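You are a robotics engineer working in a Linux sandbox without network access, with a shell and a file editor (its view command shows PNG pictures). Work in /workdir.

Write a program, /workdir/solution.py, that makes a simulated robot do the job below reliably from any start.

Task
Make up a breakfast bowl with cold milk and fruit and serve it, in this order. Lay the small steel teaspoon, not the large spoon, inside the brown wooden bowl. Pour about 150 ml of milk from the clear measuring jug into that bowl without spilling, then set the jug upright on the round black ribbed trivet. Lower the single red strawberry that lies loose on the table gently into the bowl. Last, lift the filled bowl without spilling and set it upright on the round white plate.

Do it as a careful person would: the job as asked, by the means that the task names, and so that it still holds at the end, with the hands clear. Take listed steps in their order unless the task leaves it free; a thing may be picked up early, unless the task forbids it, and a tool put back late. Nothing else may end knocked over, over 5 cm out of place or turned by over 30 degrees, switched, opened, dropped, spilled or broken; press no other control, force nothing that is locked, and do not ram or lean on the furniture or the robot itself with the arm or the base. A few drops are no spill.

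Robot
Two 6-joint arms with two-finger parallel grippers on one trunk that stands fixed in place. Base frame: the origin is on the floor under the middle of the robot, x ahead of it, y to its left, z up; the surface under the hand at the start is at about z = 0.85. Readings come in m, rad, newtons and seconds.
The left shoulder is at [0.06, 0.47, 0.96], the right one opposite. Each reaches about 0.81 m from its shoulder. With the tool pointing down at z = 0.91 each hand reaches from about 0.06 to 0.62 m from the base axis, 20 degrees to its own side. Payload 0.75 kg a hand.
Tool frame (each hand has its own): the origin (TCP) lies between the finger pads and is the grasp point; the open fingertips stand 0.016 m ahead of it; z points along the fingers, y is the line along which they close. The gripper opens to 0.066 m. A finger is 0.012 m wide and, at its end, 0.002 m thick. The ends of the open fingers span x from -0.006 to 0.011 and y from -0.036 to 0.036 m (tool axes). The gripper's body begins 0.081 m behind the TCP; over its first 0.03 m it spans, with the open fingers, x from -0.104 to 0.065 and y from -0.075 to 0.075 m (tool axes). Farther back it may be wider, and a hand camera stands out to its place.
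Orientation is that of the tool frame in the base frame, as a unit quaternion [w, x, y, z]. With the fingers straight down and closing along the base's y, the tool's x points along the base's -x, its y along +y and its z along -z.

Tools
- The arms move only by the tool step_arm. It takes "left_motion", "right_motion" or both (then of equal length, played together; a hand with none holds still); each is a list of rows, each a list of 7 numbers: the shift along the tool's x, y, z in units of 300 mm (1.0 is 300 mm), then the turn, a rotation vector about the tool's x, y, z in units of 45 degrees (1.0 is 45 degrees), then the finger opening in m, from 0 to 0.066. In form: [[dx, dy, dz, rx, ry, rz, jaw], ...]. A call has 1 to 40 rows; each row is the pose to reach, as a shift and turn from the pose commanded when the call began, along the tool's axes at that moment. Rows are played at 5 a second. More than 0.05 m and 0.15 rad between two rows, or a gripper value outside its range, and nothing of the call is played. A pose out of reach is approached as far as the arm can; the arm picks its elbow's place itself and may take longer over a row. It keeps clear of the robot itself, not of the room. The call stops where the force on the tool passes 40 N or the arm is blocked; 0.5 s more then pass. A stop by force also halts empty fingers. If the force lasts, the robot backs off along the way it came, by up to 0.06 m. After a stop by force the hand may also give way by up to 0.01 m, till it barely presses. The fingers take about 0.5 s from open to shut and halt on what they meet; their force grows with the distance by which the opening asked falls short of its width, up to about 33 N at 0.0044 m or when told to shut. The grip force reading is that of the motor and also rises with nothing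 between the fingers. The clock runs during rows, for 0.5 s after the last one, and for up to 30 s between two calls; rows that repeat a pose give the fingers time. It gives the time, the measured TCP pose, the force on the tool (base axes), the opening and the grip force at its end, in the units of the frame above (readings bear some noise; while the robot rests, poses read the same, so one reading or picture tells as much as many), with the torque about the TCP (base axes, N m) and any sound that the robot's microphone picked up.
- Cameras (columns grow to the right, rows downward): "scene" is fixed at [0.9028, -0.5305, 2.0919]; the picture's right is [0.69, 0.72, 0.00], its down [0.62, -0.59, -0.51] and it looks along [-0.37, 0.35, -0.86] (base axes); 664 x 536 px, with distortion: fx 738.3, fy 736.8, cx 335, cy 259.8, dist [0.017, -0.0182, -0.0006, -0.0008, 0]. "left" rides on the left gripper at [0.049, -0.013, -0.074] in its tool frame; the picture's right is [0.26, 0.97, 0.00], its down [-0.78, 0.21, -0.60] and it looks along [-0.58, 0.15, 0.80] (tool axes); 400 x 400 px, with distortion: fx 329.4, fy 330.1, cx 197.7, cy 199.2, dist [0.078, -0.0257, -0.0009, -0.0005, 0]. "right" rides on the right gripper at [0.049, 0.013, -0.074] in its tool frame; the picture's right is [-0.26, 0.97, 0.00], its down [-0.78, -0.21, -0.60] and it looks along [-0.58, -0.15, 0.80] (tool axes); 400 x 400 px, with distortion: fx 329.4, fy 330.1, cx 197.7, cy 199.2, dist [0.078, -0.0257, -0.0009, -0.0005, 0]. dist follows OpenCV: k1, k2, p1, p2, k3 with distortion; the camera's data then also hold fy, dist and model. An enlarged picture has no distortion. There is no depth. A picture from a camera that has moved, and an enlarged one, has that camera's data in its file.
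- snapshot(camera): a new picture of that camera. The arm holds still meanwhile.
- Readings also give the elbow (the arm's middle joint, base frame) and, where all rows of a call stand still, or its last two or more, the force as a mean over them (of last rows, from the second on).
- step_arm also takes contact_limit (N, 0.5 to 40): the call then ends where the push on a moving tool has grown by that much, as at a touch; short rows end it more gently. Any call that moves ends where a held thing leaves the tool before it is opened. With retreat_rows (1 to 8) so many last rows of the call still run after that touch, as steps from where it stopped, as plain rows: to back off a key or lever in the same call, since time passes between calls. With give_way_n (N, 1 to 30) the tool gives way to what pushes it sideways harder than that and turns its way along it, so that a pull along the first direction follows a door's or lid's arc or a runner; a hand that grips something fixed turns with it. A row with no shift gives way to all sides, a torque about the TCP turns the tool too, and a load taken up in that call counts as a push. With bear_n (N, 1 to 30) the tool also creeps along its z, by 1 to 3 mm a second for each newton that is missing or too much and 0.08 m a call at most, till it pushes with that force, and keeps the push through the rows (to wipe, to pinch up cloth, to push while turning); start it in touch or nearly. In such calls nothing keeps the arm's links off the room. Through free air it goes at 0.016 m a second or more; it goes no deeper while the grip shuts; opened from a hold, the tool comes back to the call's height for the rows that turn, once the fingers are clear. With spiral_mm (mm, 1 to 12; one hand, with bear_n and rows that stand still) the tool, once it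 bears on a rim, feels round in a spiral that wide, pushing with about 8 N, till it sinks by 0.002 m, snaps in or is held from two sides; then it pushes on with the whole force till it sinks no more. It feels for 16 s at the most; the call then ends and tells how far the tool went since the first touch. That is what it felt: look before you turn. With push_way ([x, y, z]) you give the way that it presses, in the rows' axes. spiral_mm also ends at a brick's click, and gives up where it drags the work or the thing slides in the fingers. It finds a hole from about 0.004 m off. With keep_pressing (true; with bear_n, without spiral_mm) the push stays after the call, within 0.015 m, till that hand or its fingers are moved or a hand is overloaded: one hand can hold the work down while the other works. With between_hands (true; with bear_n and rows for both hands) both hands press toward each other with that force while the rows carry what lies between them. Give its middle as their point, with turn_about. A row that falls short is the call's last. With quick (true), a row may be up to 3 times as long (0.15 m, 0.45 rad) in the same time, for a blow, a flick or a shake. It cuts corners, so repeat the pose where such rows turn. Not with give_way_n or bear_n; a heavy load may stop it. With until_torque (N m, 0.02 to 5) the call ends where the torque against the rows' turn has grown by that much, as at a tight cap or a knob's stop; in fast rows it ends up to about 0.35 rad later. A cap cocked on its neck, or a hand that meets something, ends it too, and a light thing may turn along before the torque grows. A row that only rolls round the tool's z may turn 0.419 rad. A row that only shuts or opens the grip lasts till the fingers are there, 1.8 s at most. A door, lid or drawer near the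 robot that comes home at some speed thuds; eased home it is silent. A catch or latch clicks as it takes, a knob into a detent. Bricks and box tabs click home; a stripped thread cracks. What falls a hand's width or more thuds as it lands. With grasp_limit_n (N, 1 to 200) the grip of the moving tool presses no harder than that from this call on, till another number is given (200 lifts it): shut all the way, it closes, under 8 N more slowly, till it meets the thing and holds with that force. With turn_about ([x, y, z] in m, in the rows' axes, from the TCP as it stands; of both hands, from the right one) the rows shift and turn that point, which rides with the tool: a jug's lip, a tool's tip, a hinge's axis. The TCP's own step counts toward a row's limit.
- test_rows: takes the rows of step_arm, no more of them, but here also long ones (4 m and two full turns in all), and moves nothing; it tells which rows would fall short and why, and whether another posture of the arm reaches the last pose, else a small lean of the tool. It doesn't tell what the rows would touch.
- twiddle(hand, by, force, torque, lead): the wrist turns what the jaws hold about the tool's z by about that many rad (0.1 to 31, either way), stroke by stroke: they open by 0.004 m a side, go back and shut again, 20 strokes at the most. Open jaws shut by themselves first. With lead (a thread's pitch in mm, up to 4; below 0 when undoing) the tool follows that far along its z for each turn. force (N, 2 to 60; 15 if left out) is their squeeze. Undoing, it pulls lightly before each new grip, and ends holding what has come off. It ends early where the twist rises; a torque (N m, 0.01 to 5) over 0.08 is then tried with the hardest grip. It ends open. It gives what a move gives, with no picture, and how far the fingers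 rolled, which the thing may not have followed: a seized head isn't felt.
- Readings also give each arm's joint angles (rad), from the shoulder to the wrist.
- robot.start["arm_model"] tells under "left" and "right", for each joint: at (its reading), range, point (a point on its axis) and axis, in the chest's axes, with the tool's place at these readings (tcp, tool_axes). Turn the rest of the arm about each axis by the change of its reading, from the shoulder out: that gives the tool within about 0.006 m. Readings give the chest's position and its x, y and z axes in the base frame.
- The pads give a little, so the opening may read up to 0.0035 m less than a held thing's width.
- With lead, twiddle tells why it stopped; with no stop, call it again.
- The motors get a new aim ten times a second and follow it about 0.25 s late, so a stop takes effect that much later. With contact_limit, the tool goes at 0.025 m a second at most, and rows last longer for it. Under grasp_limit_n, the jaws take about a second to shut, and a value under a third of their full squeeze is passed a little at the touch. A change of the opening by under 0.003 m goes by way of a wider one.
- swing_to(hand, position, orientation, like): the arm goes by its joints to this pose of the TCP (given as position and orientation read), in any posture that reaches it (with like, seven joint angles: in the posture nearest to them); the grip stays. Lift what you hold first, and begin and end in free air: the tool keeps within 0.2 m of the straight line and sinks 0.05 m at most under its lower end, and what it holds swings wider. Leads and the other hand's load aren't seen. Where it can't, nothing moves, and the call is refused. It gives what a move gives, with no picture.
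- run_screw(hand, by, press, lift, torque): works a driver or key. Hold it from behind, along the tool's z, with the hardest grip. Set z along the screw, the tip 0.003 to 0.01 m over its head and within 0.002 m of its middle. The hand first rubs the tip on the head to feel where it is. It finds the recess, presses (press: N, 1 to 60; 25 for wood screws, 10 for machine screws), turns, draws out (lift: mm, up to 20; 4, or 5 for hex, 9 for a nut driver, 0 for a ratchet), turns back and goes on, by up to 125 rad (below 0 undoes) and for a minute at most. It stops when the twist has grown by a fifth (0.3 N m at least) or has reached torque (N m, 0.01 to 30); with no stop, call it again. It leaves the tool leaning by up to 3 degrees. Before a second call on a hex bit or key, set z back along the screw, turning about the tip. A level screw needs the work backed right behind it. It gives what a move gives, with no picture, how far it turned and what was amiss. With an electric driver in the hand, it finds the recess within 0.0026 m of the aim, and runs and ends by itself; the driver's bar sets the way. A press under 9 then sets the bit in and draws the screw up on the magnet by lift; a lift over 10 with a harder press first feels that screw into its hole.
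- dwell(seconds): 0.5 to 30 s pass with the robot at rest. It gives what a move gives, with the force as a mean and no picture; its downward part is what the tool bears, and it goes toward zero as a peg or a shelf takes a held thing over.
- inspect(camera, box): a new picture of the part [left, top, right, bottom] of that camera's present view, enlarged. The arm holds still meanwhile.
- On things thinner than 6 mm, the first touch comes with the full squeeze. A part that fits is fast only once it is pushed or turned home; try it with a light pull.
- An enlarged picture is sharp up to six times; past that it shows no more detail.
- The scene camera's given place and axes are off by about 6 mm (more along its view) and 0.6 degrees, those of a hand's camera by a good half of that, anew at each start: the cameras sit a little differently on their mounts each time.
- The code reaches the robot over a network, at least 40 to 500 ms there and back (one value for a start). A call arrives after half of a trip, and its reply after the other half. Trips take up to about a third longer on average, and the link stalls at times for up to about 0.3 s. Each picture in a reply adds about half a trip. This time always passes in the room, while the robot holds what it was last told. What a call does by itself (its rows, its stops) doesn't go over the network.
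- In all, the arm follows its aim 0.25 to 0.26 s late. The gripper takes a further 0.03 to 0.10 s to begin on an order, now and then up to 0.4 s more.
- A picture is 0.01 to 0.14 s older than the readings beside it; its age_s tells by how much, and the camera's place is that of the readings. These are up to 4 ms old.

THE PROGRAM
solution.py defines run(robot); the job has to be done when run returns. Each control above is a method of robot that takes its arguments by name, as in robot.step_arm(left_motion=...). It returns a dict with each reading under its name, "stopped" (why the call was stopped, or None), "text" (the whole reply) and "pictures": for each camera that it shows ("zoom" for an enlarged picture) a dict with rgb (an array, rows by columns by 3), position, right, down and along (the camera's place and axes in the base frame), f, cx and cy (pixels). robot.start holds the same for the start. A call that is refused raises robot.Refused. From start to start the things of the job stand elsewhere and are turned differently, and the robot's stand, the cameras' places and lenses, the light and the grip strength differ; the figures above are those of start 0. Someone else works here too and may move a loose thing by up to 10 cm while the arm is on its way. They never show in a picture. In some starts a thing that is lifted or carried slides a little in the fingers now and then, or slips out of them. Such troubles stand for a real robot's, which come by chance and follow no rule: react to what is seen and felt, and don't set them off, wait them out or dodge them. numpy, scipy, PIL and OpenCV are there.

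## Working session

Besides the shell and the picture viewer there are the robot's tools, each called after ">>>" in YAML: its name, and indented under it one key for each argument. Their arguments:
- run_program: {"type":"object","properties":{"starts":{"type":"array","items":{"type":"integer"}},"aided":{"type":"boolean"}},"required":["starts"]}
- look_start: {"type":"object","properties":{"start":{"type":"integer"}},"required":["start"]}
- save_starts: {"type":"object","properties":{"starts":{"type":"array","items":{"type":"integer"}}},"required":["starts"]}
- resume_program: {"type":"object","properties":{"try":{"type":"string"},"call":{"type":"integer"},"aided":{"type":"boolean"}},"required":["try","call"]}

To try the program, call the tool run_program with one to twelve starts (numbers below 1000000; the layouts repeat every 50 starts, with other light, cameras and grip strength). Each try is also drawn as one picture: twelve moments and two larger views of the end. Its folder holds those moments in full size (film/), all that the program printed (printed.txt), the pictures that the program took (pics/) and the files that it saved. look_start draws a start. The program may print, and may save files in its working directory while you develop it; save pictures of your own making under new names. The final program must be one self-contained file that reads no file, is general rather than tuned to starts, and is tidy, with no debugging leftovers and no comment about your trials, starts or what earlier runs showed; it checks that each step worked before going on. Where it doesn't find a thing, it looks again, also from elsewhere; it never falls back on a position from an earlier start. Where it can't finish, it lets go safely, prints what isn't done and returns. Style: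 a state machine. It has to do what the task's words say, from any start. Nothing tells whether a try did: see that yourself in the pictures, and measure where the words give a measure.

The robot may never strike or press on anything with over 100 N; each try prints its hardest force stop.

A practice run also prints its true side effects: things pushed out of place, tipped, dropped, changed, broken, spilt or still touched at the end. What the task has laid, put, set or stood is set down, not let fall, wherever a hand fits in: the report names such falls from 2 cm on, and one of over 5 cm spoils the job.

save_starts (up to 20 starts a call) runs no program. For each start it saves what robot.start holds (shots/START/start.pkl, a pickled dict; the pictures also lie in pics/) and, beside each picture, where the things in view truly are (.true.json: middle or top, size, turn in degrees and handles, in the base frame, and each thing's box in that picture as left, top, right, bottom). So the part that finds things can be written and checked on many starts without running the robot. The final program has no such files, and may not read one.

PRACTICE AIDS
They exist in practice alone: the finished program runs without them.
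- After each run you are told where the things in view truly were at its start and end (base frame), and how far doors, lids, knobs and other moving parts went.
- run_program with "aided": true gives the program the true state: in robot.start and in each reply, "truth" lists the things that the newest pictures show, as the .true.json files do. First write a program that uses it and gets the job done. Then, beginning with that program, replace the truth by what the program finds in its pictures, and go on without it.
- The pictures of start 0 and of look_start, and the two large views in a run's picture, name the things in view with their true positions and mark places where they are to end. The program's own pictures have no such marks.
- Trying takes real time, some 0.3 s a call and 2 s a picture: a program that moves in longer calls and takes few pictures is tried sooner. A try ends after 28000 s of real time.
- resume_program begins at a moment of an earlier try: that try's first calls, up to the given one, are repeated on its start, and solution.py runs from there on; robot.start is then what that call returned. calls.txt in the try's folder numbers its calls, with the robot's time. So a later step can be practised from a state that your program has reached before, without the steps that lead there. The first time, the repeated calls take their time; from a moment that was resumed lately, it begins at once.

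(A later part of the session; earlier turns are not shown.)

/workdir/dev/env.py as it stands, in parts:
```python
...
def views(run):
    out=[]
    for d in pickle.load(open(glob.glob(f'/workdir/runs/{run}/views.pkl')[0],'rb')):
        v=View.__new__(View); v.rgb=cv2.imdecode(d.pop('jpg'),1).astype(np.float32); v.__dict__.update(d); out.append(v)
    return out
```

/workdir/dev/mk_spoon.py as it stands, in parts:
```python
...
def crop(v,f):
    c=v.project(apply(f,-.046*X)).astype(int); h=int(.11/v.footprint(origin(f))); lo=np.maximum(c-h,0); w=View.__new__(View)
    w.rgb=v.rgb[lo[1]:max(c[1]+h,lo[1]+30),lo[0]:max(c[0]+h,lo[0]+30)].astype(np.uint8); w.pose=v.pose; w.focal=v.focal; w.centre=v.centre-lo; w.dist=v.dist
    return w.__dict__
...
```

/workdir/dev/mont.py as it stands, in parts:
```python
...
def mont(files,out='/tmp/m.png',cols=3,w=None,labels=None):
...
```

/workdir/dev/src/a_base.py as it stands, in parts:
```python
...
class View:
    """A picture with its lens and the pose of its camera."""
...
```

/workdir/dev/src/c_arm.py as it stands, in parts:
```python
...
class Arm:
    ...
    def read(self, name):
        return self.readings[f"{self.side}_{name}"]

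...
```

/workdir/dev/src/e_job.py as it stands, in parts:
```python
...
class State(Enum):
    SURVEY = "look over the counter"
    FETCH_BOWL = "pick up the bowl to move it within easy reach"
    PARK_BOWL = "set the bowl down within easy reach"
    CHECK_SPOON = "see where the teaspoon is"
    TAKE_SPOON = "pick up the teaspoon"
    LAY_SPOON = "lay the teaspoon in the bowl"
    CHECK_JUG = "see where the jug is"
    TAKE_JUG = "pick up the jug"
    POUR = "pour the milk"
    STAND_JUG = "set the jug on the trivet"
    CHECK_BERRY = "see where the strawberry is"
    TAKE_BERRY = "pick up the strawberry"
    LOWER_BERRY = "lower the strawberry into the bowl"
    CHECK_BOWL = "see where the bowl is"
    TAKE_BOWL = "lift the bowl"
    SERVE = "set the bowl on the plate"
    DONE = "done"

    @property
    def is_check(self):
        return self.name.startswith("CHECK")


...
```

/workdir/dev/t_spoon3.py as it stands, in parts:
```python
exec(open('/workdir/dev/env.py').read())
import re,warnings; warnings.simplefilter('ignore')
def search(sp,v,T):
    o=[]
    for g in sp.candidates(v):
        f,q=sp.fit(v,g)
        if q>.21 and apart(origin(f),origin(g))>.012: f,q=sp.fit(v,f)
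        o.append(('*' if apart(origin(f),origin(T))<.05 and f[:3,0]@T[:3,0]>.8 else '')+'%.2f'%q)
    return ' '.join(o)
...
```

>>> run_program:
  starts: [200,201,202,203,204,205,206,207,208,209,210,211]

```text
start 200: the program ran to its end; ended at 659 s after 381 calls; force stops 0; side effects: none; picture: runs/016_start200/film.png
truly, at the start (base frame, m): teaspoon middle [0.273, -0.016, 0.857], turned 45.0 degrees; wooden bowl middle [0.422, -0.002, 0.882], turned -180.0 degrees; measuring jug middle [0.297, 0.3, 0.922], turned 109.0 degrees; trivet top [0.616, 0.197, 0.868], turned -7.0 degrees; strawberry middle [0.264, -0.2, 0.863], turned -63.0 degrees; side plate middle [0.458, -0.279, 0.86], turned -99.0 degrees; trivet middle [0.616, 0.197, 0.859], turned -7.0 degrees
truly, at the end (base frame, m): teaspoon middle [0.485, -0.29, 0.899], turned -172.0 degrees; wooden bowl middle [0.46, -0.275, 0.888], turned 153.0 degrees; measuring jug middle [0.609, 0.186, 0.94], turned -147.0 degrees; trivet top [0.616, 0.197, 0.868], turned -7.0 degrees; strawberry middle [0.435, -0.269, 0.875], turned 32.0 degrees; side plate middle [0.457, -0.281, 0.86], turned -101.0 degrees
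truly, parts that move: kitchen scale tare button slides from 0 (shut) to 2 (open) mm: -0 at the start, -0 to -0 on the way, -0 at the end
While trying to pick up the teaspoon: the teaspoon is no longer where it was.
While trying to set the bowl on the plate: the wooden bowl slipped out of the fingers.
Breakfast is served, with about 153 ml of milk.

start 201: the program ran to its end; ended at 411 s after 259 calls; force stops 0; side effects: none; picture: runs/016_start201/film.png
truly, at the start (base frame, m): teaspoon middle [0.338, 0.037, 0.857], turned 177.0 degrees; wooden bowl middle [0.5, -0.029, 0.882], turned -90.0 degrees; measuring jug middle [0.364, 0.2, 0.922], turned -77.0 degrees; trivet top [0.706, 0.272, 0.868], turned 112.0 degrees; strawberry middle [0.318, -0.197, 0.863], turned -135.0 degrees; side plate middle [0.52, -0.312, 0.86], turned -134.0 degrees
truly, at the end (base frame, m): teaspoon middle [0.546, -0.341, 0.902], turned 90.0 degrees; wooden bowl middle [0.517, -0.312, 0.888], turned -123.0 degrees; measuring jug middle [0.689, 0.259, 0.94], turned -129.0 degrees; trivet top [0.706, 0.272, 0.868], turned 112.0 degrees; strawberry middle [0.534, -0.279, 0.881], turned -47.0 degrees; side plate middle [0.52, -0.312, 0.86], turned -134.0 degrees
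truly, parts that move: kitchen scale tare button slides from 0 (shut) to 2 (open) mm: -0 at the start, -0 to -0 on the way, -0 at the end; left hot plate heat dial turns from 210 (shut) to 0 (open) degrees: 210 at the start, 210 to 210 on the way, 210 at the end
Breakfast is served, with about 157 ml of milk.

start 202: the program ran to its end; ended at 339 s after 253 calls; force stops 0; side effects: none; picture: runs/016_start202/film.png
truly, at the start (base frame, m): teaspoon middle [0.281, -0.039, 0.857], turned 108.0 degrees; wooden bowl middle [0.446, -0.044, 0.882], turned -82.0 degrees; measuring jug middle [0.336, 0.186, 0.922], turned 22.0 degrees; trivet top [0.59, 0.282, 0.868], turned -173.0 degrees; strawberry middle [0.271, -0.3, 0.863], turned 163.0 degrees; side plate middle [0.42, -0.261, 0.86], turned 95.0 degrees; trivet middle [0.59, 0.282, 0.859], turned -173.0 degrees
truly, at the end (base frame, m): teaspoon middle [0.437, -0.278, 0.9], turned 142.0 degrees; wooden bowl middle [0.419, -0.257, 0.888], turned -94.0 degrees; measuring jug middle [0.602, 0.291, 0.94], turned 59.0 degrees; trivet top [0.59, 0.282, 0.868], turned -173.0 degrees; strawberry middle [0.441, -0.254, 0.879], turned 50.0 degrees; side plate middle [0.42, -0.261, 0.86], turned 95.0 degrees
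truly, parts that move: kitchen scale tare button slides from 0 (shut) to 2 (open) mm: -0 at the start, -0 to -0 on the way, -0 at the end; left hot plate heat dial turns from 210 (shut) to 0 (open) degrees: 210 at the start, 210 to 210 on the way, 210 at the end; dial turns from 0 (shut) to 355 (open) degrees: 0 at the start, 0 to 0 on the way, 0 at the end
Breakfast is served, with about 159 ml of milk.

start 203: the program ran to its end; ended at 595 s after 359 calls; force stops 0; side effects: side plate broken; picture: runs/016_start203/film.png
truly, at the start (base frame, m): teaspoon middle [0.284, 0.024, 0.857], turned -175.0 degrees; wooden bowl middle [0.448, -0.029, 0.882], turned 92.0 degrees; measuring jug middle [0.379, 0.263, 0.922], turned 52.0 degrees; trivet top [0.655, 0.183, 0.868], turned 91.0 degrees; strawberry middle [0.242, -0.254, 0.863], turned 85.0 degrees; side plate middle [0.455, -0.281, 0.86], turned -25.0 degrees
truly, at the end (base frame, m): teaspoon middle [0.755, -0.25, 0.913], turned 160.0 degrees; wooden bowl middle [0.728, -0.236, 0.9], turned 70.0 degrees; measuring jug middle [0.664, 0.21, 0.94], turned 92.0 degrees; strawberry middle [0.762, -0.252, 0.892], turned 151.0 degrees; side plate middle [7.7, -28.5, -60.01], turned 25.0 degrees
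truly, parts that move: kitchen scale tare button slides from 0 (shut) to 2 (open) mm: -0 at the start, -0 to -0 on the way, -0 at the end; left hot plate heat dial turns from 210 (shut) to 0 (open) degrees: 210 at the start, 210 to 210 on the way, 210 at the end; right hot plate heat dial turns from 210 (shut) to 0 (open) degrees: 210 at the start, 210 to 210 on the way, 210 at the end
While trying to set the bowl on the plate: the wooden bowl slipped out of the fingers.
While trying to set the bowl on the plate: the plate has moved.
While trying to set the bowl on the plate: the plate has moved.
While trying to set the bowl on the plate: the wooden bowl has to be held in another way.
Breakfast is served, with about 157 ml of milk.

start 204: the program ran to its end; ended at 469 s after 277 calls; force stops 0; side effects: none; picture: runs/016_start204/film.png
truly, at the start (base frame, m): teaspoon middle [0.26, -0.141, 0.857], turned 105.0 degrees; wooden bowl middle [0.45, -0.033, 0.882], turned -90.0 degrees; measuring jug middle [0.364, 0.249, 0.922], turned -112.0 degrees; trivet top [0.632, 0.271, 0.868], turned -39.0 degrees; strawberry middle [0.318, -0.18, 0.863], turned -88.0 degrees; side plate middle [0.507, -0.241, 0.86], turned -79.0 degrees
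truly, at the end (base frame, m): teaspoon middle [0.531, -0.258, 0.9], turned 164.0 degrees; wooden bowl middle [0.509, -0.244, 0.888], turned -109.0 degrees; measuring jug middle [0.63, 0.255, 0.94], turned -121.0 degrees; trivet top [0.632, 0.271, 0.868], turned -39.0 degrees; strawberry middle [0.477, -0.216, 0.883], turned -63.0 degrees; side plate middle [0.507, -0.241, 0.86], turned -79.0 degrees
truly, parts that move: kitchen scale tare button slides from 0 (shut) to 2 (open) mm: -0 at the start, -0 to -0 on the way, -0 at the end; left hot plate heat dial turns from 210 (shut) to 0 (open) degrees: 210 at the start, 210 to 210 on the way, 210 at the end; right hot plate heat dial turns from 210 (shut) to 0 (open) degrees: 210 at the start, 210 to 210 on the way, 210 at the end
While trying to pick up the teaspoon: the teaspoon is no longer where it was.
Breakfast is served, with about 161 ml of milk.

start 205: the program ran to its end; ended at 315 s after 242 calls; force stops 0; side effects: none; picture: runs/016_start205/film.png
truly, at the start (base frame, m): teaspoon middle [0.345, -0.006, 0.857], turned 117.0 degrees; wooden bowl middle [0.495, 0.006, 0.882], turned 2.0 degrees; measuring jug middle [0.388, 0.31, 0.922], turned -8.0 degrees; trivet top [0.67, 0.288, 0.868], turned 154.0 degrees; strawberry middle [0.294, -0.257, 0.863], turned 112.0 degrees; side plate middle [0.47, -0.247, 0.86], turned 150.0 degrees
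truly, at the end (base frame, m): teaspoon middle [0.488, -0.272, 0.901], turned 121.0 degrees; wooden bowl middle [0.466, -0.247, 0.888], turned -8.0 degrees; measuring jug middle [0.675, 0.301, 0.94], turned 76.0 degrees; trivet top [0.67, 0.288, 0.868], turned 154.0 degrees; strawberry middle [0.439, -0.218, 0.881], turned -36.0 degrees; side plate middle [0.47, -0.247, 0.86], turned 150.0 degrees
truly, parts that move: kitchen scale tare button slides from 0 (shut) to 2 (open) mm: -0 at the start, -0 to -0 on the way, -0 at the end; left hot plate heat dial turns from 210 (shut) to 0 (open) degrees: 210 at the start, 210 to 210 on the way, 210 at the end; right hot plate heat dial turns from 210 (shut) to 0 (open) degrees: 210 at the start, 210 to 210 on the way, 210 at the end; dial turns from 0 (shut) to 355 (open) degrees: 0 at the start, 0 to 0 on the way, 0 at the end
Breakfast is served, with about 155 ml of milk.

start 206: the program ran to its end; ended at 376 s after 244 calls; force stops 0; side effects: none; picture: runs/016_start206/film.png
truly, at the start (base frame, m): teaspoon middle [0.269, 0.011, 0.857], turned 114.0 degrees; wooden bowl middle [0.416, 0.0, 0.882], turned -90.0 degrees; measuring jug middle [0.324, 0.24, 0.922], turned -138.0 degrees; trivet top [0.599, 0.207, 0.868], turned 103.0 degrees; strawberry middle [0.248, -0.247, 0.863], turned -96.0 degrees; side plate middle [0.396, -0.2, 0.86], turned -90.0 degrees; trivet middle [0.599, 0.207, 0.859], turned 103.0 degrees
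truly, at the end (base frame, m): teaspoon middle [0.423, -0.219, 0.901], turned 147.0 degrees; wooden bowl middle [0.397, -0.201, 0.888], turned -108.0 degrees; measuring jug middle [0.588, 0.193, 0.94], turned -150.0 degrees; strawberry middle [0.377, -0.189, 0.882], turned -30.0 degrees; side plate middle [0.396, -0.2, 0.86], turned -90.0 degrees
truly, parts that move: kitchen scale tare button slides from 0 (shut) to 2 (open) mm: -0 at the start, -0 to -0 on the way, -0 at the end; left hot plate heat dial turns from 210 (shut) to 0 (open) degrees: 210 at the start, 210 to 210 on the way, 210 at the end
Breakfast is served, with about 153 ml of milk.

start 207: the program ran to its end; ended at 403 s after 278 calls; force stops 0; side effects: none; picture: runs/016_start207/film.png
truly, at the start (base frame, m): teaspoon middle [0.271, -0.055, 0.857], turned 83.0 degrees; wooden bowl middle [0.473, -0.067, 0.882], turned -11.0 degrees; measuring jug middle [0.352, 0.195, 0.922], turned 78.0 degrees; trivet top [0.564, 0.218, 0.868], turned -27.0 degrees; strawberry middle [0.336, -0.173, 0.863], turned 6.0 degrees; side plate middle [0.471, -0.316, 0.86], turned 6.0 degrees; trivet middle [0.564, 0.218, 0.859], turned -27.0 degrees
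truly, at the end (base frame, m): teaspoon middle [0.5, -0.332, 0.901], turned 143.0 degrees; wooden bowl middle [0.474, -0.317, 0.888], turned -45.0 degrees; measuring jug middle [0.577, 0.233, 0.94], turned 52.0 degrees; strawberry middle [0.451, -0.298, 0.88], turned -38.0 degrees; side plate middle [0.471, -0.316, 0.86], turned 6.0 degrees
truly, parts that move: kitchen scale tare button slides from 0 (shut) to 2 (open) mm: -0 at the start, -0 to -0 on the way, -0 at the end; left hot plate heat dial turns from 210 (shut) to 0 (open) degrees: 210 at the start, 210 to 210 on the way, 210 at the end; dial turns from 0 (shut) to 355 (open) degrees: 0 at the start, 0 to 0 on the way, 0 at the end; right hot plate heat dial turns from 210 (shut) to 0 (open) degrees: 210 at the start, 210 to 210 on the way, 210 at the end
While trying to pick up the teaspoon: the teaspoon is no longer where it was.
Breakfast is served, with about 149 ml of milk.

start 208: the program ran to its end; ended at 435 s after 243 calls; force stops 0; side effects: teaspoon was dropped, not set down; teaspoon was let fall 5 cm into its place; picture: runs/016_start208/film.png
truly, at the start (base frame, m): teaspoon middle [0.274, -0.089, 0.857], turned 77.0 degrees; wooden bowl middle [0.427, -0.109, 0.882], turned -85.0 degrees; measuring jug middle [0.299, 0.177, 0.922], turned -11.0 degrees; trivet top [0.549, 0.144, 0.868], turned 167.0 degrees; strawberry middle [0.281, -0.212, 0.863], turned -165.0 degrees; side plate middle [0.494, -0.329, 0.86], turned -5.0 degrees; trivet middle [0.549, 0.144, 0.859], turned 167.0 degrees
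truly, at the end (base frame, m): teaspoon middle [0.529, -0.349, 0.903], turned 146.0 degrees; wooden bowl middle [0.497, -0.331, 0.888], turned -103.0 degrees; measuring jug middle [0.564, 0.15, 0.94], turned 42.0 degrees; trivet top [0.549, 0.144, 0.868], turned 167.0 degrees; strawberry middle [0.477, -0.34, 0.881], turned -135.0 degrees; side plate middle [0.494, -0.329, 0.86], turned -5.0 degrees
truly, parts that move: kitchen scale tare button slides from 0 (shut) to 2 (open) mm: -0 at the start, -0 to -0 on the way, -0 at the end; left hot plate heat dial turns from 210 (shut) to 0 (open) degrees: 210 at the start, 210 to 210 on the way, 210 at the end; right hot plate heat dial turns from 210 (shut) to 0 (open) degrees: 210 at the start, 210 to 210 on the way, 210 at the end
While trying to lay the teaspoon in the bowl: the teaspoon slipped out of the fingers.
Breakfast is served, with about 153 ml of milk.

start 209: the program ran to its end; ended at 315 s after 244 calls; force stops 0; side effects: none; picture: runs/016_start209/film.png
truly, at the start (base frame, m): teaspoon middle [0.311, -0.078, 0.857], turned -100.0 degrees; wooden bowl middle [0.514, -0.011, 0.882], turned -123.0 degrees; measuring jug middle [0.359, 0.206, 0.922], turned 22.0 degrees; trivet top [0.612, 0.286, 0.868], turned -163.0 degrees; strawberry middle [0.305, -0.262, 0.863], turned 76.0 degrees; side plate middle [0.512, -0.282, 0.86], turned 166.0 degrees
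truly, at the end (base frame, m): teaspoon middle [0.53, -0.263, 0.899], turned -166.0 degrees; wooden bowl middle [0.512, -0.274, 0.888], turned -150.0 degrees; measuring jug middle [0.615, 0.304, 0.94], turned 107.0 degrees; trivet top [0.612, 0.286, 0.868], turned -163.0 degrees; strawberry middle [0.48, -0.279, 0.882], turned 10.0 degrees; side plate middle [0.512, -0.282, 0.86], turned 166.0 degrees
truly, parts that move: kitchen scale tare button slides from 0 (shut) to 2 (open) mm: -0 at the start, -0 to -0 on the way, -0 at the end; left hot plate heat dial turns from 210 (shut) to 0 (open) degrees: 210 at the start, 210 to 210 on the way, 210 at the end; right hot plate heat dial turns from 210 (shut) to 0 (open) degrees: 210 at the start, 210 to 210 on the way, 210 at the end
Breakfast is served, with about 153 ml of milk.

start 210: the program ran to its end; ended at 328 s after 224 calls; force stops 0; side effects: none; picture: runs/016_start210/film.png
truly, at the start (base frame, m): teaspoon middle [0.267, 0.055, 0.857], turned 116.0 degrees; wooden bowl middle [0.429, 0.047, 0.882], turned 91.0 degrees; measuring jug middle [0.338, 0.265, 0.922], turned 176.0 degrees; trivet top [0.602, 0.326, 0.868], turned -145.0 degrees; strawberry middle [0.272, -0.216, 0.863], turned -37.0 degrees; side plate middle [0.474, -0.214, 0.86], turned 147.0 degrees; trivet middle [0.602, 0.326, 0.859], turned -145.0 degrees
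truly, at the end (base frame, m): teaspoon middle [0.476, -0.237, 0.898], turned 74.0 degrees; wooden bowl middle [0.478, -0.22, 0.888], turned 60.0 degrees; measuring jug middle [0.603, 0.303, 0.94], turned -150.0 degrees; trivet top [0.602, 0.326, 0.868], turned -145.0 degrees; strawberry middle [0.482, -0.186, 0.882], turned -131.0 degrees; side plate middle [0.474, -0.214, 0.86], turned 147.0 degrees
truly, parts that move: kitchen scale tare button slides from 0 (shut) to 2 (open) mm: -0 at the start, -0 to -0 on the way, -0 at the end; left hot plate heat dial turns from 210 (shut) to 0 (open) degrees: 210 at the start, 210 to 210 on the way, 210 at the end
Breakfast is served, with about 144 ml of milk.

start 211: the program ran to its end; ended at 368 s after 252 calls; force stops 0; side effects: none; picture: runs/016_start211/film.png
truly, at the start (base frame, m): teaspoon middle [0.317, -0.046, 0.857], turned -120.0 degrees; wooden bowl middle [0.561, -0.03, 0.882], turned 178.0 degrees; measuring jug middle [0.347, 0.26, 0.922], turned 117.0 degrees; trivet top [0.731, 0.206, 0.868], turned -161.0 degrees; strawberry middle [0.338, -0.22, 0.863], turned 93.0 degrees; side plate middle [0.509, -0.319, 0.86], turned 85.0 degrees
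truly, at the end (base frame, m): teaspoon middle [0.512, -0.344, 0.898], turned 151.0 degrees; wooden bowl middle [0.5, -0.33, 0.888], turned 130.0 degrees; measuring jug middle [0.724, 0.214, 0.94], turned 105.0 degrees; trivet top [0.731, 0.206, 0.868], turned -161.0 degrees; strawberry middle [0.525, -0.305, 0.875], turned 146.0 degrees; side plate middle [0.509, -0.319, 0.86], turned 85.0 degrees
truly, parts that move: kitchen scale tare button slides from 0 (shut) to 2 (open) mm: -0 at the start, -0 to -0 on the way, -0 at the end; left hot plate heat dial turns from 210 (shut) to 0 (open) degrees: 210 at the start, 210 to 210 on the way, 210 at the end; dial turns from 0 (shut) to 355 (open) degrees: 0 at the start, 0 to 0 on the way, 0 at the end
Breakfast is served, with about 149 ml of milk.
```

```bash
cd /workdir; ls runs/016_start203 runs/016_start203/film; grep -n -i "left the tool\|sound\|thud\|crack\|stopped" runs/016_start203/calls.txt | cut -c1-250 | head; sed -n 215,262p runs/016_start203/calls.txt | cut -c1-160
```

```text
runs/016_start203:
calls.txt
film
film.png
pics
printed.txt
solution.py

runs/016_start203/film:
00_0s.png
01_39s.png
02_84s.png
03_123s.png
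04_186s.png
05_255s.png
06_331s.png
07_425s.png
08_441s.png
09_497s.png
10_556s.png
11_595s.png
215 357.1 s snapshot
216 357.8 s inspect
217 361.0 s step_arm
218 363.3 s step_arm
219 365.1 s step_arm
220 365.5 s snapshot
221 369.8 s step_arm
222 372.3 s step_arm
223 377.1 s step_arm
224 379.4 s step_arm
225 379.7 s snapshot
226 380.3 s inspect
227 381.2 s inspect
228 381.8 s snapshot
229 382.3 s inspect
230 390.1 s step_arm
231 390.5 s snapshot
232 393.2 s step_arm
233 394.9 s step_arm
234 396.4 s step_arm
235 397.8 s step_arm
236 398.2 s snapshot
237 399.1 s inspect
238 401.1 s step_arm
239 402.6 s step_arm
240 403.0 s snapshot
241 403.9 s inspect
242 406.2 s step_arm
243 407.7 s step_arm
244 409.2 s step_arm
245 410.7 s step_arm
246 412.1 s step_arm
247 412.5 s snapshot
248 413.4 s inspect
249 416.7 s step_arm
250 418.9 s step_arm
251 420.6 s step_arm
252 422.0 s step_arm
253 423.5 s step_arm
254 425.0 s step_arm
255 425.3 s snapshot
256 428.8 s step_arm
257 430.8 s step_arm
258 431.1 s snapshot
259 431.8 s inspect
260 432.4 s snapshot
261 433.0 s inspect
262 433.9 s inspect
```

View /workdir/runs/016_start203/film.png

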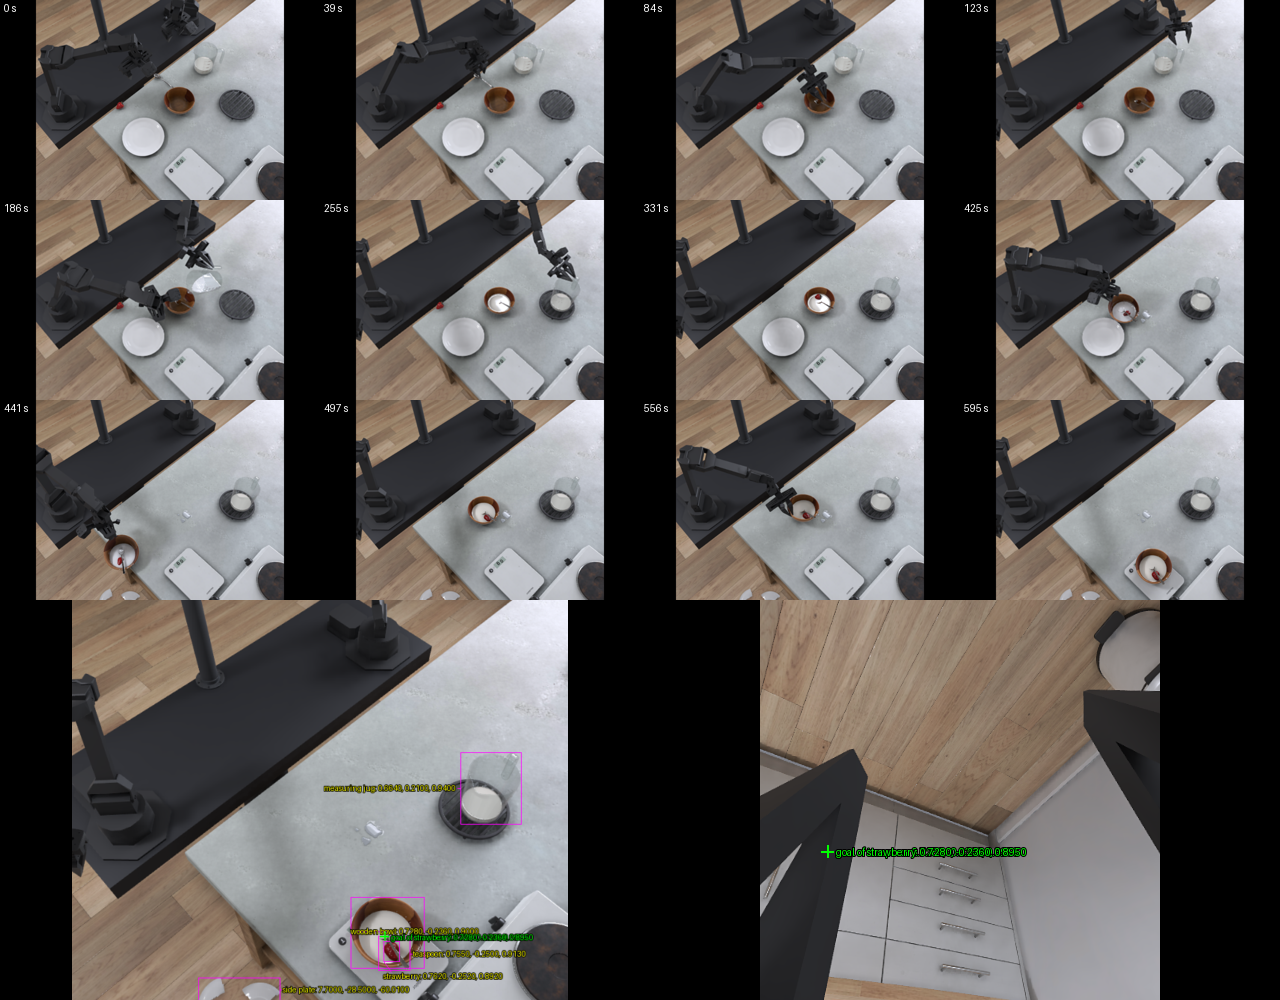

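```bash
cd /workdir && ls runs/016_start203/pics | wc -l; ls runs/016_start203/pics | grep png | awk -F_ '$1>=208 && $1<=285' | tr '\n' ' '; echo; sed -n 196,215p runs/016_start203/calls.txt | tr '\n' ';'; echo; sed -n 262,285p runs/016_start203/calls.txt | tr '\n' ';'; cat dev/mont.py
```

```text
328
209_scene.png 212_right.png 213_zoom.png 223_scene.png 224_zoom.png 225_zoom.png 226_scene.png 227_zoom.png 228_scene.png 229_zoom.png 231_right.png 238_right.png 239_zoom.png 242_right.png 243_zoom.png 245_right.png 246_zoom.png 250_scene.png 255_scene.png 256_zoom.png 257_zoom.png 258_scene.png 259_zoom.png 261_right.png 266_right.png 267_zoom.png 271_right.png 272_zoom.png 278_right.png 279_zoom.png 
196 328.5 s inspect;197 329.6 s snapshot;198 330.1 s inspect;199 330.7 s snapshot;200 331.2 s inspect;201 339.4 s step_arm;202 339.8 s snapshot;203 342.5 s step_arm;204 343.9 s step_arm;205 345.4 s step_arm;206 346.9 s step_arm;207 348.4 s step_arm;208 348.8 s snapshot;209 349.7 s inspect;210 351.8 s step_arm;211 353.2 s step_arm;212 353.6 s snapshot;213 354.4 s inspect;214 356.7 s step_arm;215 357.1 s snapshot;
262 433.9 s inspect;263 434.5 s snapshot;264 437.7 s step_arm;265 439.8 s step_arm;266 440.2 s snapshot;267 440.8 s inspect;268 441.4 s snapshot;269 441.9 s inspect;270 442.8 s inspect;271 443.3 s inspect;272 443.9 s inspect;273 444.5 s snapshot;274 445.4 s snapshot;275 451.6 s step_arm;276 452.0 s snapshot;277 458.7 s step_arm;278 459.0 s snapshot;279 459.6 s inspect;280 460.4 s inspect;281 461.0 s inspect;282 461.6 s inspect;283 467.8 s step_arm;284 469.5 s step_arm;285 470.9 s step_arm;import sys
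from PIL import Image, ImageDraw
def mont(files,out='/tmp/m.png',cols=3,w=None,labels=None):
    ims=[Image.open(f).convert('RGB') if isinstance(f,str) else Image.fromarray(f) for f in files]
    if w: ims=[i.resize((w,int(i.height*w/i.width)),Image.LANCZOS) for i in ims]
    W=max(i.width for i in ims);H=max(i.height for i in ims)
    rows=(len(ims)+cols-1)//cols
    M=Image.new('RGB',(W*min(cols,len(ims)),H*rows))
    d=ImageDraw.Draw(M)
    for k,i in enumerate(ims):
        M.paste(i,(W*(k%cols),H*(k//cols)))
        lab=labels[k] if labels else (files[k].split('/')[-1] if isinstance(files[k],str) else '')
        d.text((W*(k%cols)+3,H*(k//cols)+3),str(lab),fill=(255,255,0))
    M.save(out)
if __name__=='__main__':
    mont(sys.argv[3:],cols=int(sys.argv[1]),w=int(sys.argv[2]) or None)
```

```bash
cd /workdir && python3 - <<'E'
import glob,re
# map pictures to calls
calls=[l.split() for l in open('runs/016_start203/calls.txt') if l.split()[-1] in('snapshot','inspect')]
pics=sorted(glob.glob('runs/016_start203/pics/*.png'))
print(len(calls),len(pics))
off=len(pics)-len(calls)
for c,p in zip(calls,pics[off:]):
    if 212<=int(c[0])<=270: print(c[0],c[1],p.split('/')[-1],end=' | ')
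E
```

```text
161 164
212 353.6 242_right.png | 213 354.4 243_zoom.png | 215 357.1 245_right.png | 216 357.8 246_zoom.png | 220 365.5 250_scene.png | 225 379.7 255_scene.png | 226 380.3 256_zoom.png | 227 381.2 257_zoom.png | 228 381.8 258_scene.png | 229 382.3 259_zoom.png | 231 390.5 261_right.png | 236 398.2 266_right.png | 237 399.1 267_zoom.png | 240 403.0 271_right.png | 241 403.9 272_zoom.png | 247 412.5 278_right.png | 248 413.4 279_zoom.png | 255 425.3 287_scene.png | 258 431.1 290_right.png | 259 431.8 291_zoom.png | 260 432.4 292_scene.png | 261 433.0 293_zoom.png | 262 433.9 294_zoom.png | 263 434.5 295_scene.png | 266 440.2 298_right.png | 267 440.8 299_zoom.png | 268 441.4 300_scene.png | 269 441.9 301_zoom.png | 270 442.8 302_zoom.png | 
```

```bash
cd /workdir && python3 - <<'E'
import sys; sys.path.insert(0,'dev')
from mont import mont
from PIL import Image
import numpy as np
P='runs/016_start203/pics/'
names='245_right 250_scene 256_zoom 278_right 279_zoom 287_scene 290_right 291_zoom 299_zoom'.split()
ims=[]
for n in names:
    im=Image.open(P+n+'.png').convert('RGB')
    if 'scene' in n: im=im.crop((220,180,460,420))
    ims.append(np.array(im))
mont(ims,cols=3,w=440,labels=names)
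E
```

```text
(no output)
```

View /tmp/m.png

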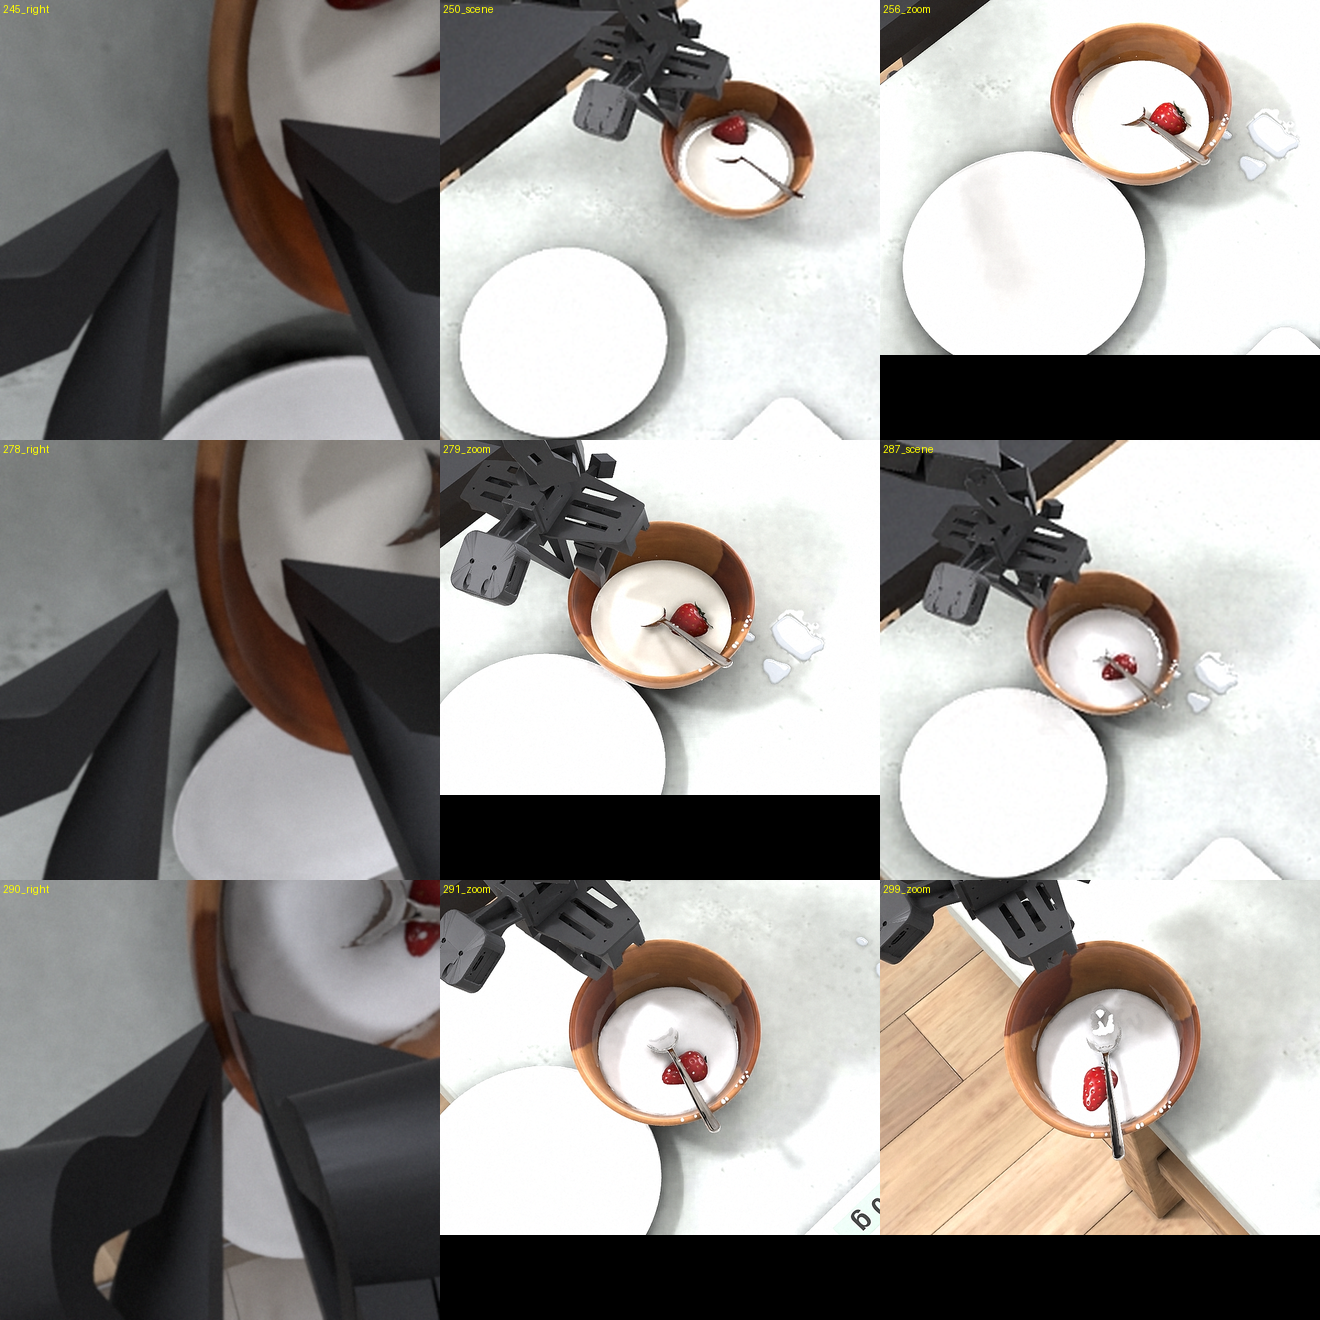

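```bash
cd /workdir && cat > dev/t_sag.py <<'E'
import glob,re,sys
import numpy as np
for run in sorted(sum([glob.glob(f'runs/{b}_*') for b in sys.argv[1:]],[])):
    out=[];st='';base=None
    try: L=open(run+'/log.txt').read().split('\n')
    except: continue
    for l in L:
        if l.startswith('=='):
            st=l.split()[1]
            if st.startswith(('TAKE','FETCH')): out.append('| '+st.split('_')[1][:2])
        m=re.search(r'(gone\?|lifted|brought|set down) #\d+ true-est \[([^\]]*)\] yaw (\S+) tilt (\S+)/(\S+)',l)
        if m:
            e=np.array(m[2].split(),float)
            if m[1]=='gone?':
                if st.startswith(('TAKE','FETCH')): base=e
            elif m[1]!='set down': d=e-base; out.append('%d,%d/%d'%(np.hypot(*d[:2]),d[2],float(m[4])-float(m[5])) if 'BERRY' not in st else '%d,%d'%(np.hypot(*d[:2]),d[2]))
        if 'slipped' in l: out.append('SLIP')
    print(run[5:].replace('_start',':'),*out)
E
python3 dev/t_sag.py 012 013 014 015 | sed 's/| SP | /| /g; s/\(| [A-Z][A-Z] \)\{3,\}/| .. /g'
```

```text
012:101 | SP 1,1/0 1,3/0 | JU 1,-4/3 5,-7/5 7,-15/6 | BE 1,0 2,-1 | BO 3,-8/5 2,-9/1
012:106 | SP 2,1/0 6,5/0 | JU 3,-4/3 9,-6/2 9,-4/4 | BE 1,1 7,3 | BO 5,-8/4 3,-6/2
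012:111 | SP 1,4/88 6,7/49 | JU 4,-6/4 10,-8/5 10,-4/4 | BE 2,2 10,0 | BO 1,-6/5 1,-13/5
012:115 | SP 4,1/6 5,3/1 | JU 9,-8/6 6,-8/5 3,-9/7 | BE 1,-1 2,0 | BO 2,-6/4 2,-7/3
012:117 | SP 1,0/0 2,-1/0 | JU 2,-5/4 2,-7/4 1,-7/4 | BE 1,-1 7,-2 | BO 6,-6/4 8,-7/2
012:125 | SP 1,0/0 0,0/0 | JU 2,-7/4 2,-6/2 1,-4/0 | BE 2,0 3,-1 | BO 7,-2/1 13,8/-1
012:127 | SP 0,0/0 4,1/0 | .. | JU
012:129 | SP 1,0/0 3,0/3 | JU 1,-5/3 4,-6/3 15,-22/6 | BE 1,0 5,0 | BO 4,-2/3 5,-4/1
012:130 | SP SLIP | SP 1,1/22 3,1/9 | .. | SP
012:138 | SP 2,0/0 3,3/2 | JU 0,-3/2 3,-5/2 7,-5/0 | .. | BE
012:141 | SP 1,2/1 3,1/0 | JU 5,-7/5 4,-8/2 4,-6/4 | BE 1,0 4,2 | BO 2,-8/7 5,-11/6
012:144 | SP 4,1/13 4,0/4 | .. | SP
013:108 | SP 5,0/13 4,2/4 | JU 3,-7/4 3,-7/5 3,-5/1 | BE 4,0 2,0 | BO 3,-7/4 5,-8/4
013:109 | SP 1,1/0 9,-4/0 | JU 5,-6/4 10,-7/4 8,-4/3 | BE 2,0 1,0 | BO 1,-6/4 4,-7/3
013:112 | SP 1,0/0 1,1/0 | JU 3,-6/5 1,-9/2 1,-6/4 | BE 1,1 4,0 | BO 4,-7/4 3,-7/3
013:114 | SP 1,1/0 5,2/0 | JU 5,-9/6 7,-10/7 7,-9/5 | BE 1,-1 2,0 | BO 1,-4/3 1,-3/1
013:116 | SP 1,1/0 6,1/0 | JU 5,-6/4 7,-9/6 8,0/3 | BE | BE 3,1 2,1 | BO 1,-5/4 1,-6/4
013:118 | SP 2,0/10 14,5/-2 | JU 1,-4/1 10,-3/1 11,-2/2 | BE 1,0 3,2 | BO 3,-2/4 3,-4/3
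013:119 | SP 1,0/1 3,0/0 | .. | JU
013:127 | SP 1,1/12 5,2/5 | JU 5,-6/1 2,-10/4 5,-7/3 | BE 1,1 2,1 | BO 5,-5/3 5,-6/2
013:130 | SP 1,0/2 1,0/2 | JU 10,-13/8 9,-10/7 11,-9/4 | BE 1,-1 4,1 | BO 2,-7/5 3,-12/3
013:133 | SP 1,0/1 2,0/0 | JU | JU 5,-5/3 7,-3/2 5,-5/1 | BE 4,0 5,1 | BO 1,-6/4 2,-8/3
013:138 | SP 2,2/0 2,2/2 | JU 4,-5/3 8,-6/3 11,-11/2 | BE 1,0 3,1 | BO 5,-7/4 5,-7/0
013:144 | SP 3,1/16 4,0/7 | JU 2,-4/2 2,-3/1 11,-3/2 | BE 1,1 3,1 | BO 7,-27/14 7,-29/15
014:119 | SP 1,2/1 2,-1/0 | JU 2,-8/5 5,-8/5 2,-7/4 | BE 0,0 7,2 | BO 2,-3/4 1,-4/4
014:120 | SP 3,0/10 4,0/2 | JU 2,-6/2 11,-13/4 7,-15/3 | BE 1,0 3,1 | BO 1,-5/4 2,-5/4
014:121 | SP 1,1/0 3,1/0 | JU 1,-4/2 1,-7/3 4,-7/2 | BE | BO 1,-7/4 2,-6/4 | BE 1,-1 4,-1 | BO 2,-5/5 4,-6/2
014:122 | SP 5,2/20 6,1/6 | JU 3,-5/3 5,-6/3 4,-6/0 | BE 0,0 2,-2 | BO 2,-6/5 2,-7/2
014:123 | SP 0,0/0 1,-1/0 | JU 3,-4/2 6,-4/2 2,-2/1 | BE 1,0 4,-1 | BO 2,-7/4 5,-5/4
014:124 | SP 0,1/0 0,-1/0 | JU 4,-6/3 8,-6/3 12,-6/3 | BE 1,1 3,-1 | BO 2,-6/4 3,-18/3
014:126 | SP 1,0/0 | BO 1,-6/5 2,-7/4 | SP 1,0/0 1,-1/0 | JU 2,-2/1 3,-2/2 2,-4/1 | BE 1,1 1,1 | BO 3,-7/5 2,-6/4
014:128 | SP 1,0/2 2,-2/0 | JU 3,-5/3 5,-5/4 13,-27/10 | BE | BO 1,-7/5 1,-7/4 | BE 2,0 1,1 | BO 5,-5/4 2,-6/3
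014:132 | .. | SP
014:134 | SP 1,1/0 4,1/0 | JU 7,-10/6 8,-9/6 5,-4/2 | BE 0,0 3,1 | BO 2,-6/5 2,-8/3
014:143 | SP 1,1/0 9,2/0 | JU 2,-8/5 3,-9/4 2,-4/2 | BE | BO 2,-5/4 3,-6/4 | BE 1,0 2,0 | BO 2,-3/4 2,-4/3
014:191 | SP 1,1/0 3,5/0 | JU | BO 3,-6/4 4,-6/3 | JU 5,-5/5 8,-7/4 11,-6/3 | BE 2,1 3,3 | BO 7,-6/4 9,-6/3
015:119 | SP 1,1/0 2,-1/0 | JU 3,-9/5 4,-9/5 4,-8/5 | BE 0,1 5,3 | BO 5,-6/4 3,-7/3
015:132 | SP 0,0/0 1,-2/0 | JU 3,-6/4 9,-8/5 13,-11/3 | BE 2,1 3,-2 | BO 2,-7/5 1,-6/4
015:135 | SP 2,0/0 1,0/0 | JU 2,-4/1 7,-6/2 10,-4/1 | BE 1,1 2,0 | BO 2,-6/4 1,-7/2
015:137 | SP 2,0/0 7,-5/0 | JU 7,-9/6 4,-9/7 7,-8/7 | BE 0,-1 1,-2 | BO 1,-7/5 2,-7/3
015:139 | SP 1,0/2 1,3/0 | JU 1,-4/1 6,-4/2 3,-10/2 | BE 0,0 6,-1 | BO 4,-7/4 SLIP | BO 4,-2/3 6,-4/0
015:140 | SP 2,0/13 1,1/4 | JU 4,-3/2 5,-3/2 3,-2/2 | BE 1,1 2,1 | BO 4,-7/5 3,-8/5
015:142 | SP 3,0/1 4,-3/0 | JU 1,-3/1 2,-6/1 4,-6/2 | BE 1,0 2,-1 | BO 4,-5/4 2,-5/2
015:145 | SP | BO 6,-5/3 6,-6/3 | SP 1,1/0 1,1/0 | JU 3,-8/6 4,-8/6 3,-7/4 | BE 1,0 2,1 | BO 6,-4/5 7,-6/4
015:146 | SP 2,1/3 2,3/0 | JU 2,-3/1 5,-7/2 8,-17/3 | BE 1,0 0,2 | BO 5,-5/5 6,-5/4
015:147 | SP 2,0/0 1,-5/0 | JU 1,-6/2 3,-7/2 1,-12/4 | BE 1,0 1,1 | BO 2,-8/5 6,-11/7
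015:148 | SP 0,1/0 2,0/0 | JU 3,-6/4 7,-5/4 9,-7/4 | BE 1,0 4,1 | BO 2,-6/4 6,-8/4
015:149 | SP 1,0/14 5,0/9 | JU 4,-3/2 4,-4/2 2,-1/1 | BE 1,0 3,-2 | BO 2,-7/5 4,-9/6
```

```bash
cd /workdir && cat > dev/held.py <<'E'
exec(open('/workdir/dev/env.py').read())
import re
D=[]
for run in sorted(sum([glob.glob(f'runs/{b}_*') for b in ('012','013','014','015')],[])):
    L=open(run+'/log.txt').read().split('\n'); K=pickle.load(open(run+'/views.pkl','rb')); st=''
    for l in L:
        if l.startswith('=='): st=l.split()[1]
        if ' plan ' in l: lean=l.split('lean')[1].split('[')[0]
        m=re.search(r'(gone\?|lifted|brought) #(\d+) true-est \[([^\]]*)\] yaw (\S+) tilt (\S+)/(\S+)',l)
        if not m: continue
        e=np.array(m[3].split(),float); k=int(m[2])
        if m[1]=='gone?':
            if st.startswith(('TAKE','FETCH')): base=e; pre=K[k-1]
            continue
        kind={'SPOON':'spoon','JUG':'jug','POUR':'jug','BERRY':'berry','BOWL':'bowl','SERVE':'bowl'}[st.split('_')[-1]]
        hand=K[k+1] if m[1]=='brought' and st not in('POUR','PARK_BOWL') else None
        D.append(dict(run=run[5:].replace('_start',':'),st=st,kind=kind,when=m[1],zoom=K[k],hand=hand,pre=pre,d=e-base,tilt=float(m[5]),etilt=float(m[6]),lean=lean))
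pickle.dump(D,open('dev/held.pkl','wb')); print(len(D))
E
python3 dev/held.py; cat > dev/held0.py <<'E'
exec(open('/workdir/dev/env.py').read())
D=pickle.load(open('/workdir/dev/held.pkl','rb'))
def V(d):
    v=View.__new__(View); v.__dict__.update(d); v.rgb=cv2.imdecode(d['jpg'],1).astype(np.float32); return v
E
python3 - <<'E'
exec(open('/workdir/dev/held0.py').read())
S=[d for d in D if d['hand'] and d['kind']=='jug']; S=sorted(S,key=lambda d:d['d'][2]); S=S[:6]+S[8::4][:6]
B=[d for d in D if d['hand'] and d['kind']=='bowl']; B=sorted(B,key=lambda d:d['d'][2]); B=B[:4]+B[10::12]
mont([V(d['hand']).rgb.astype(np.uint8) for d in S+B],cols=6,w=260,labels=['%s %s t%d %s'%(d['run'],d['d'][2],d['tilt'],d['lean'][:18]) for d in S+B])
E
```

```text
405
```

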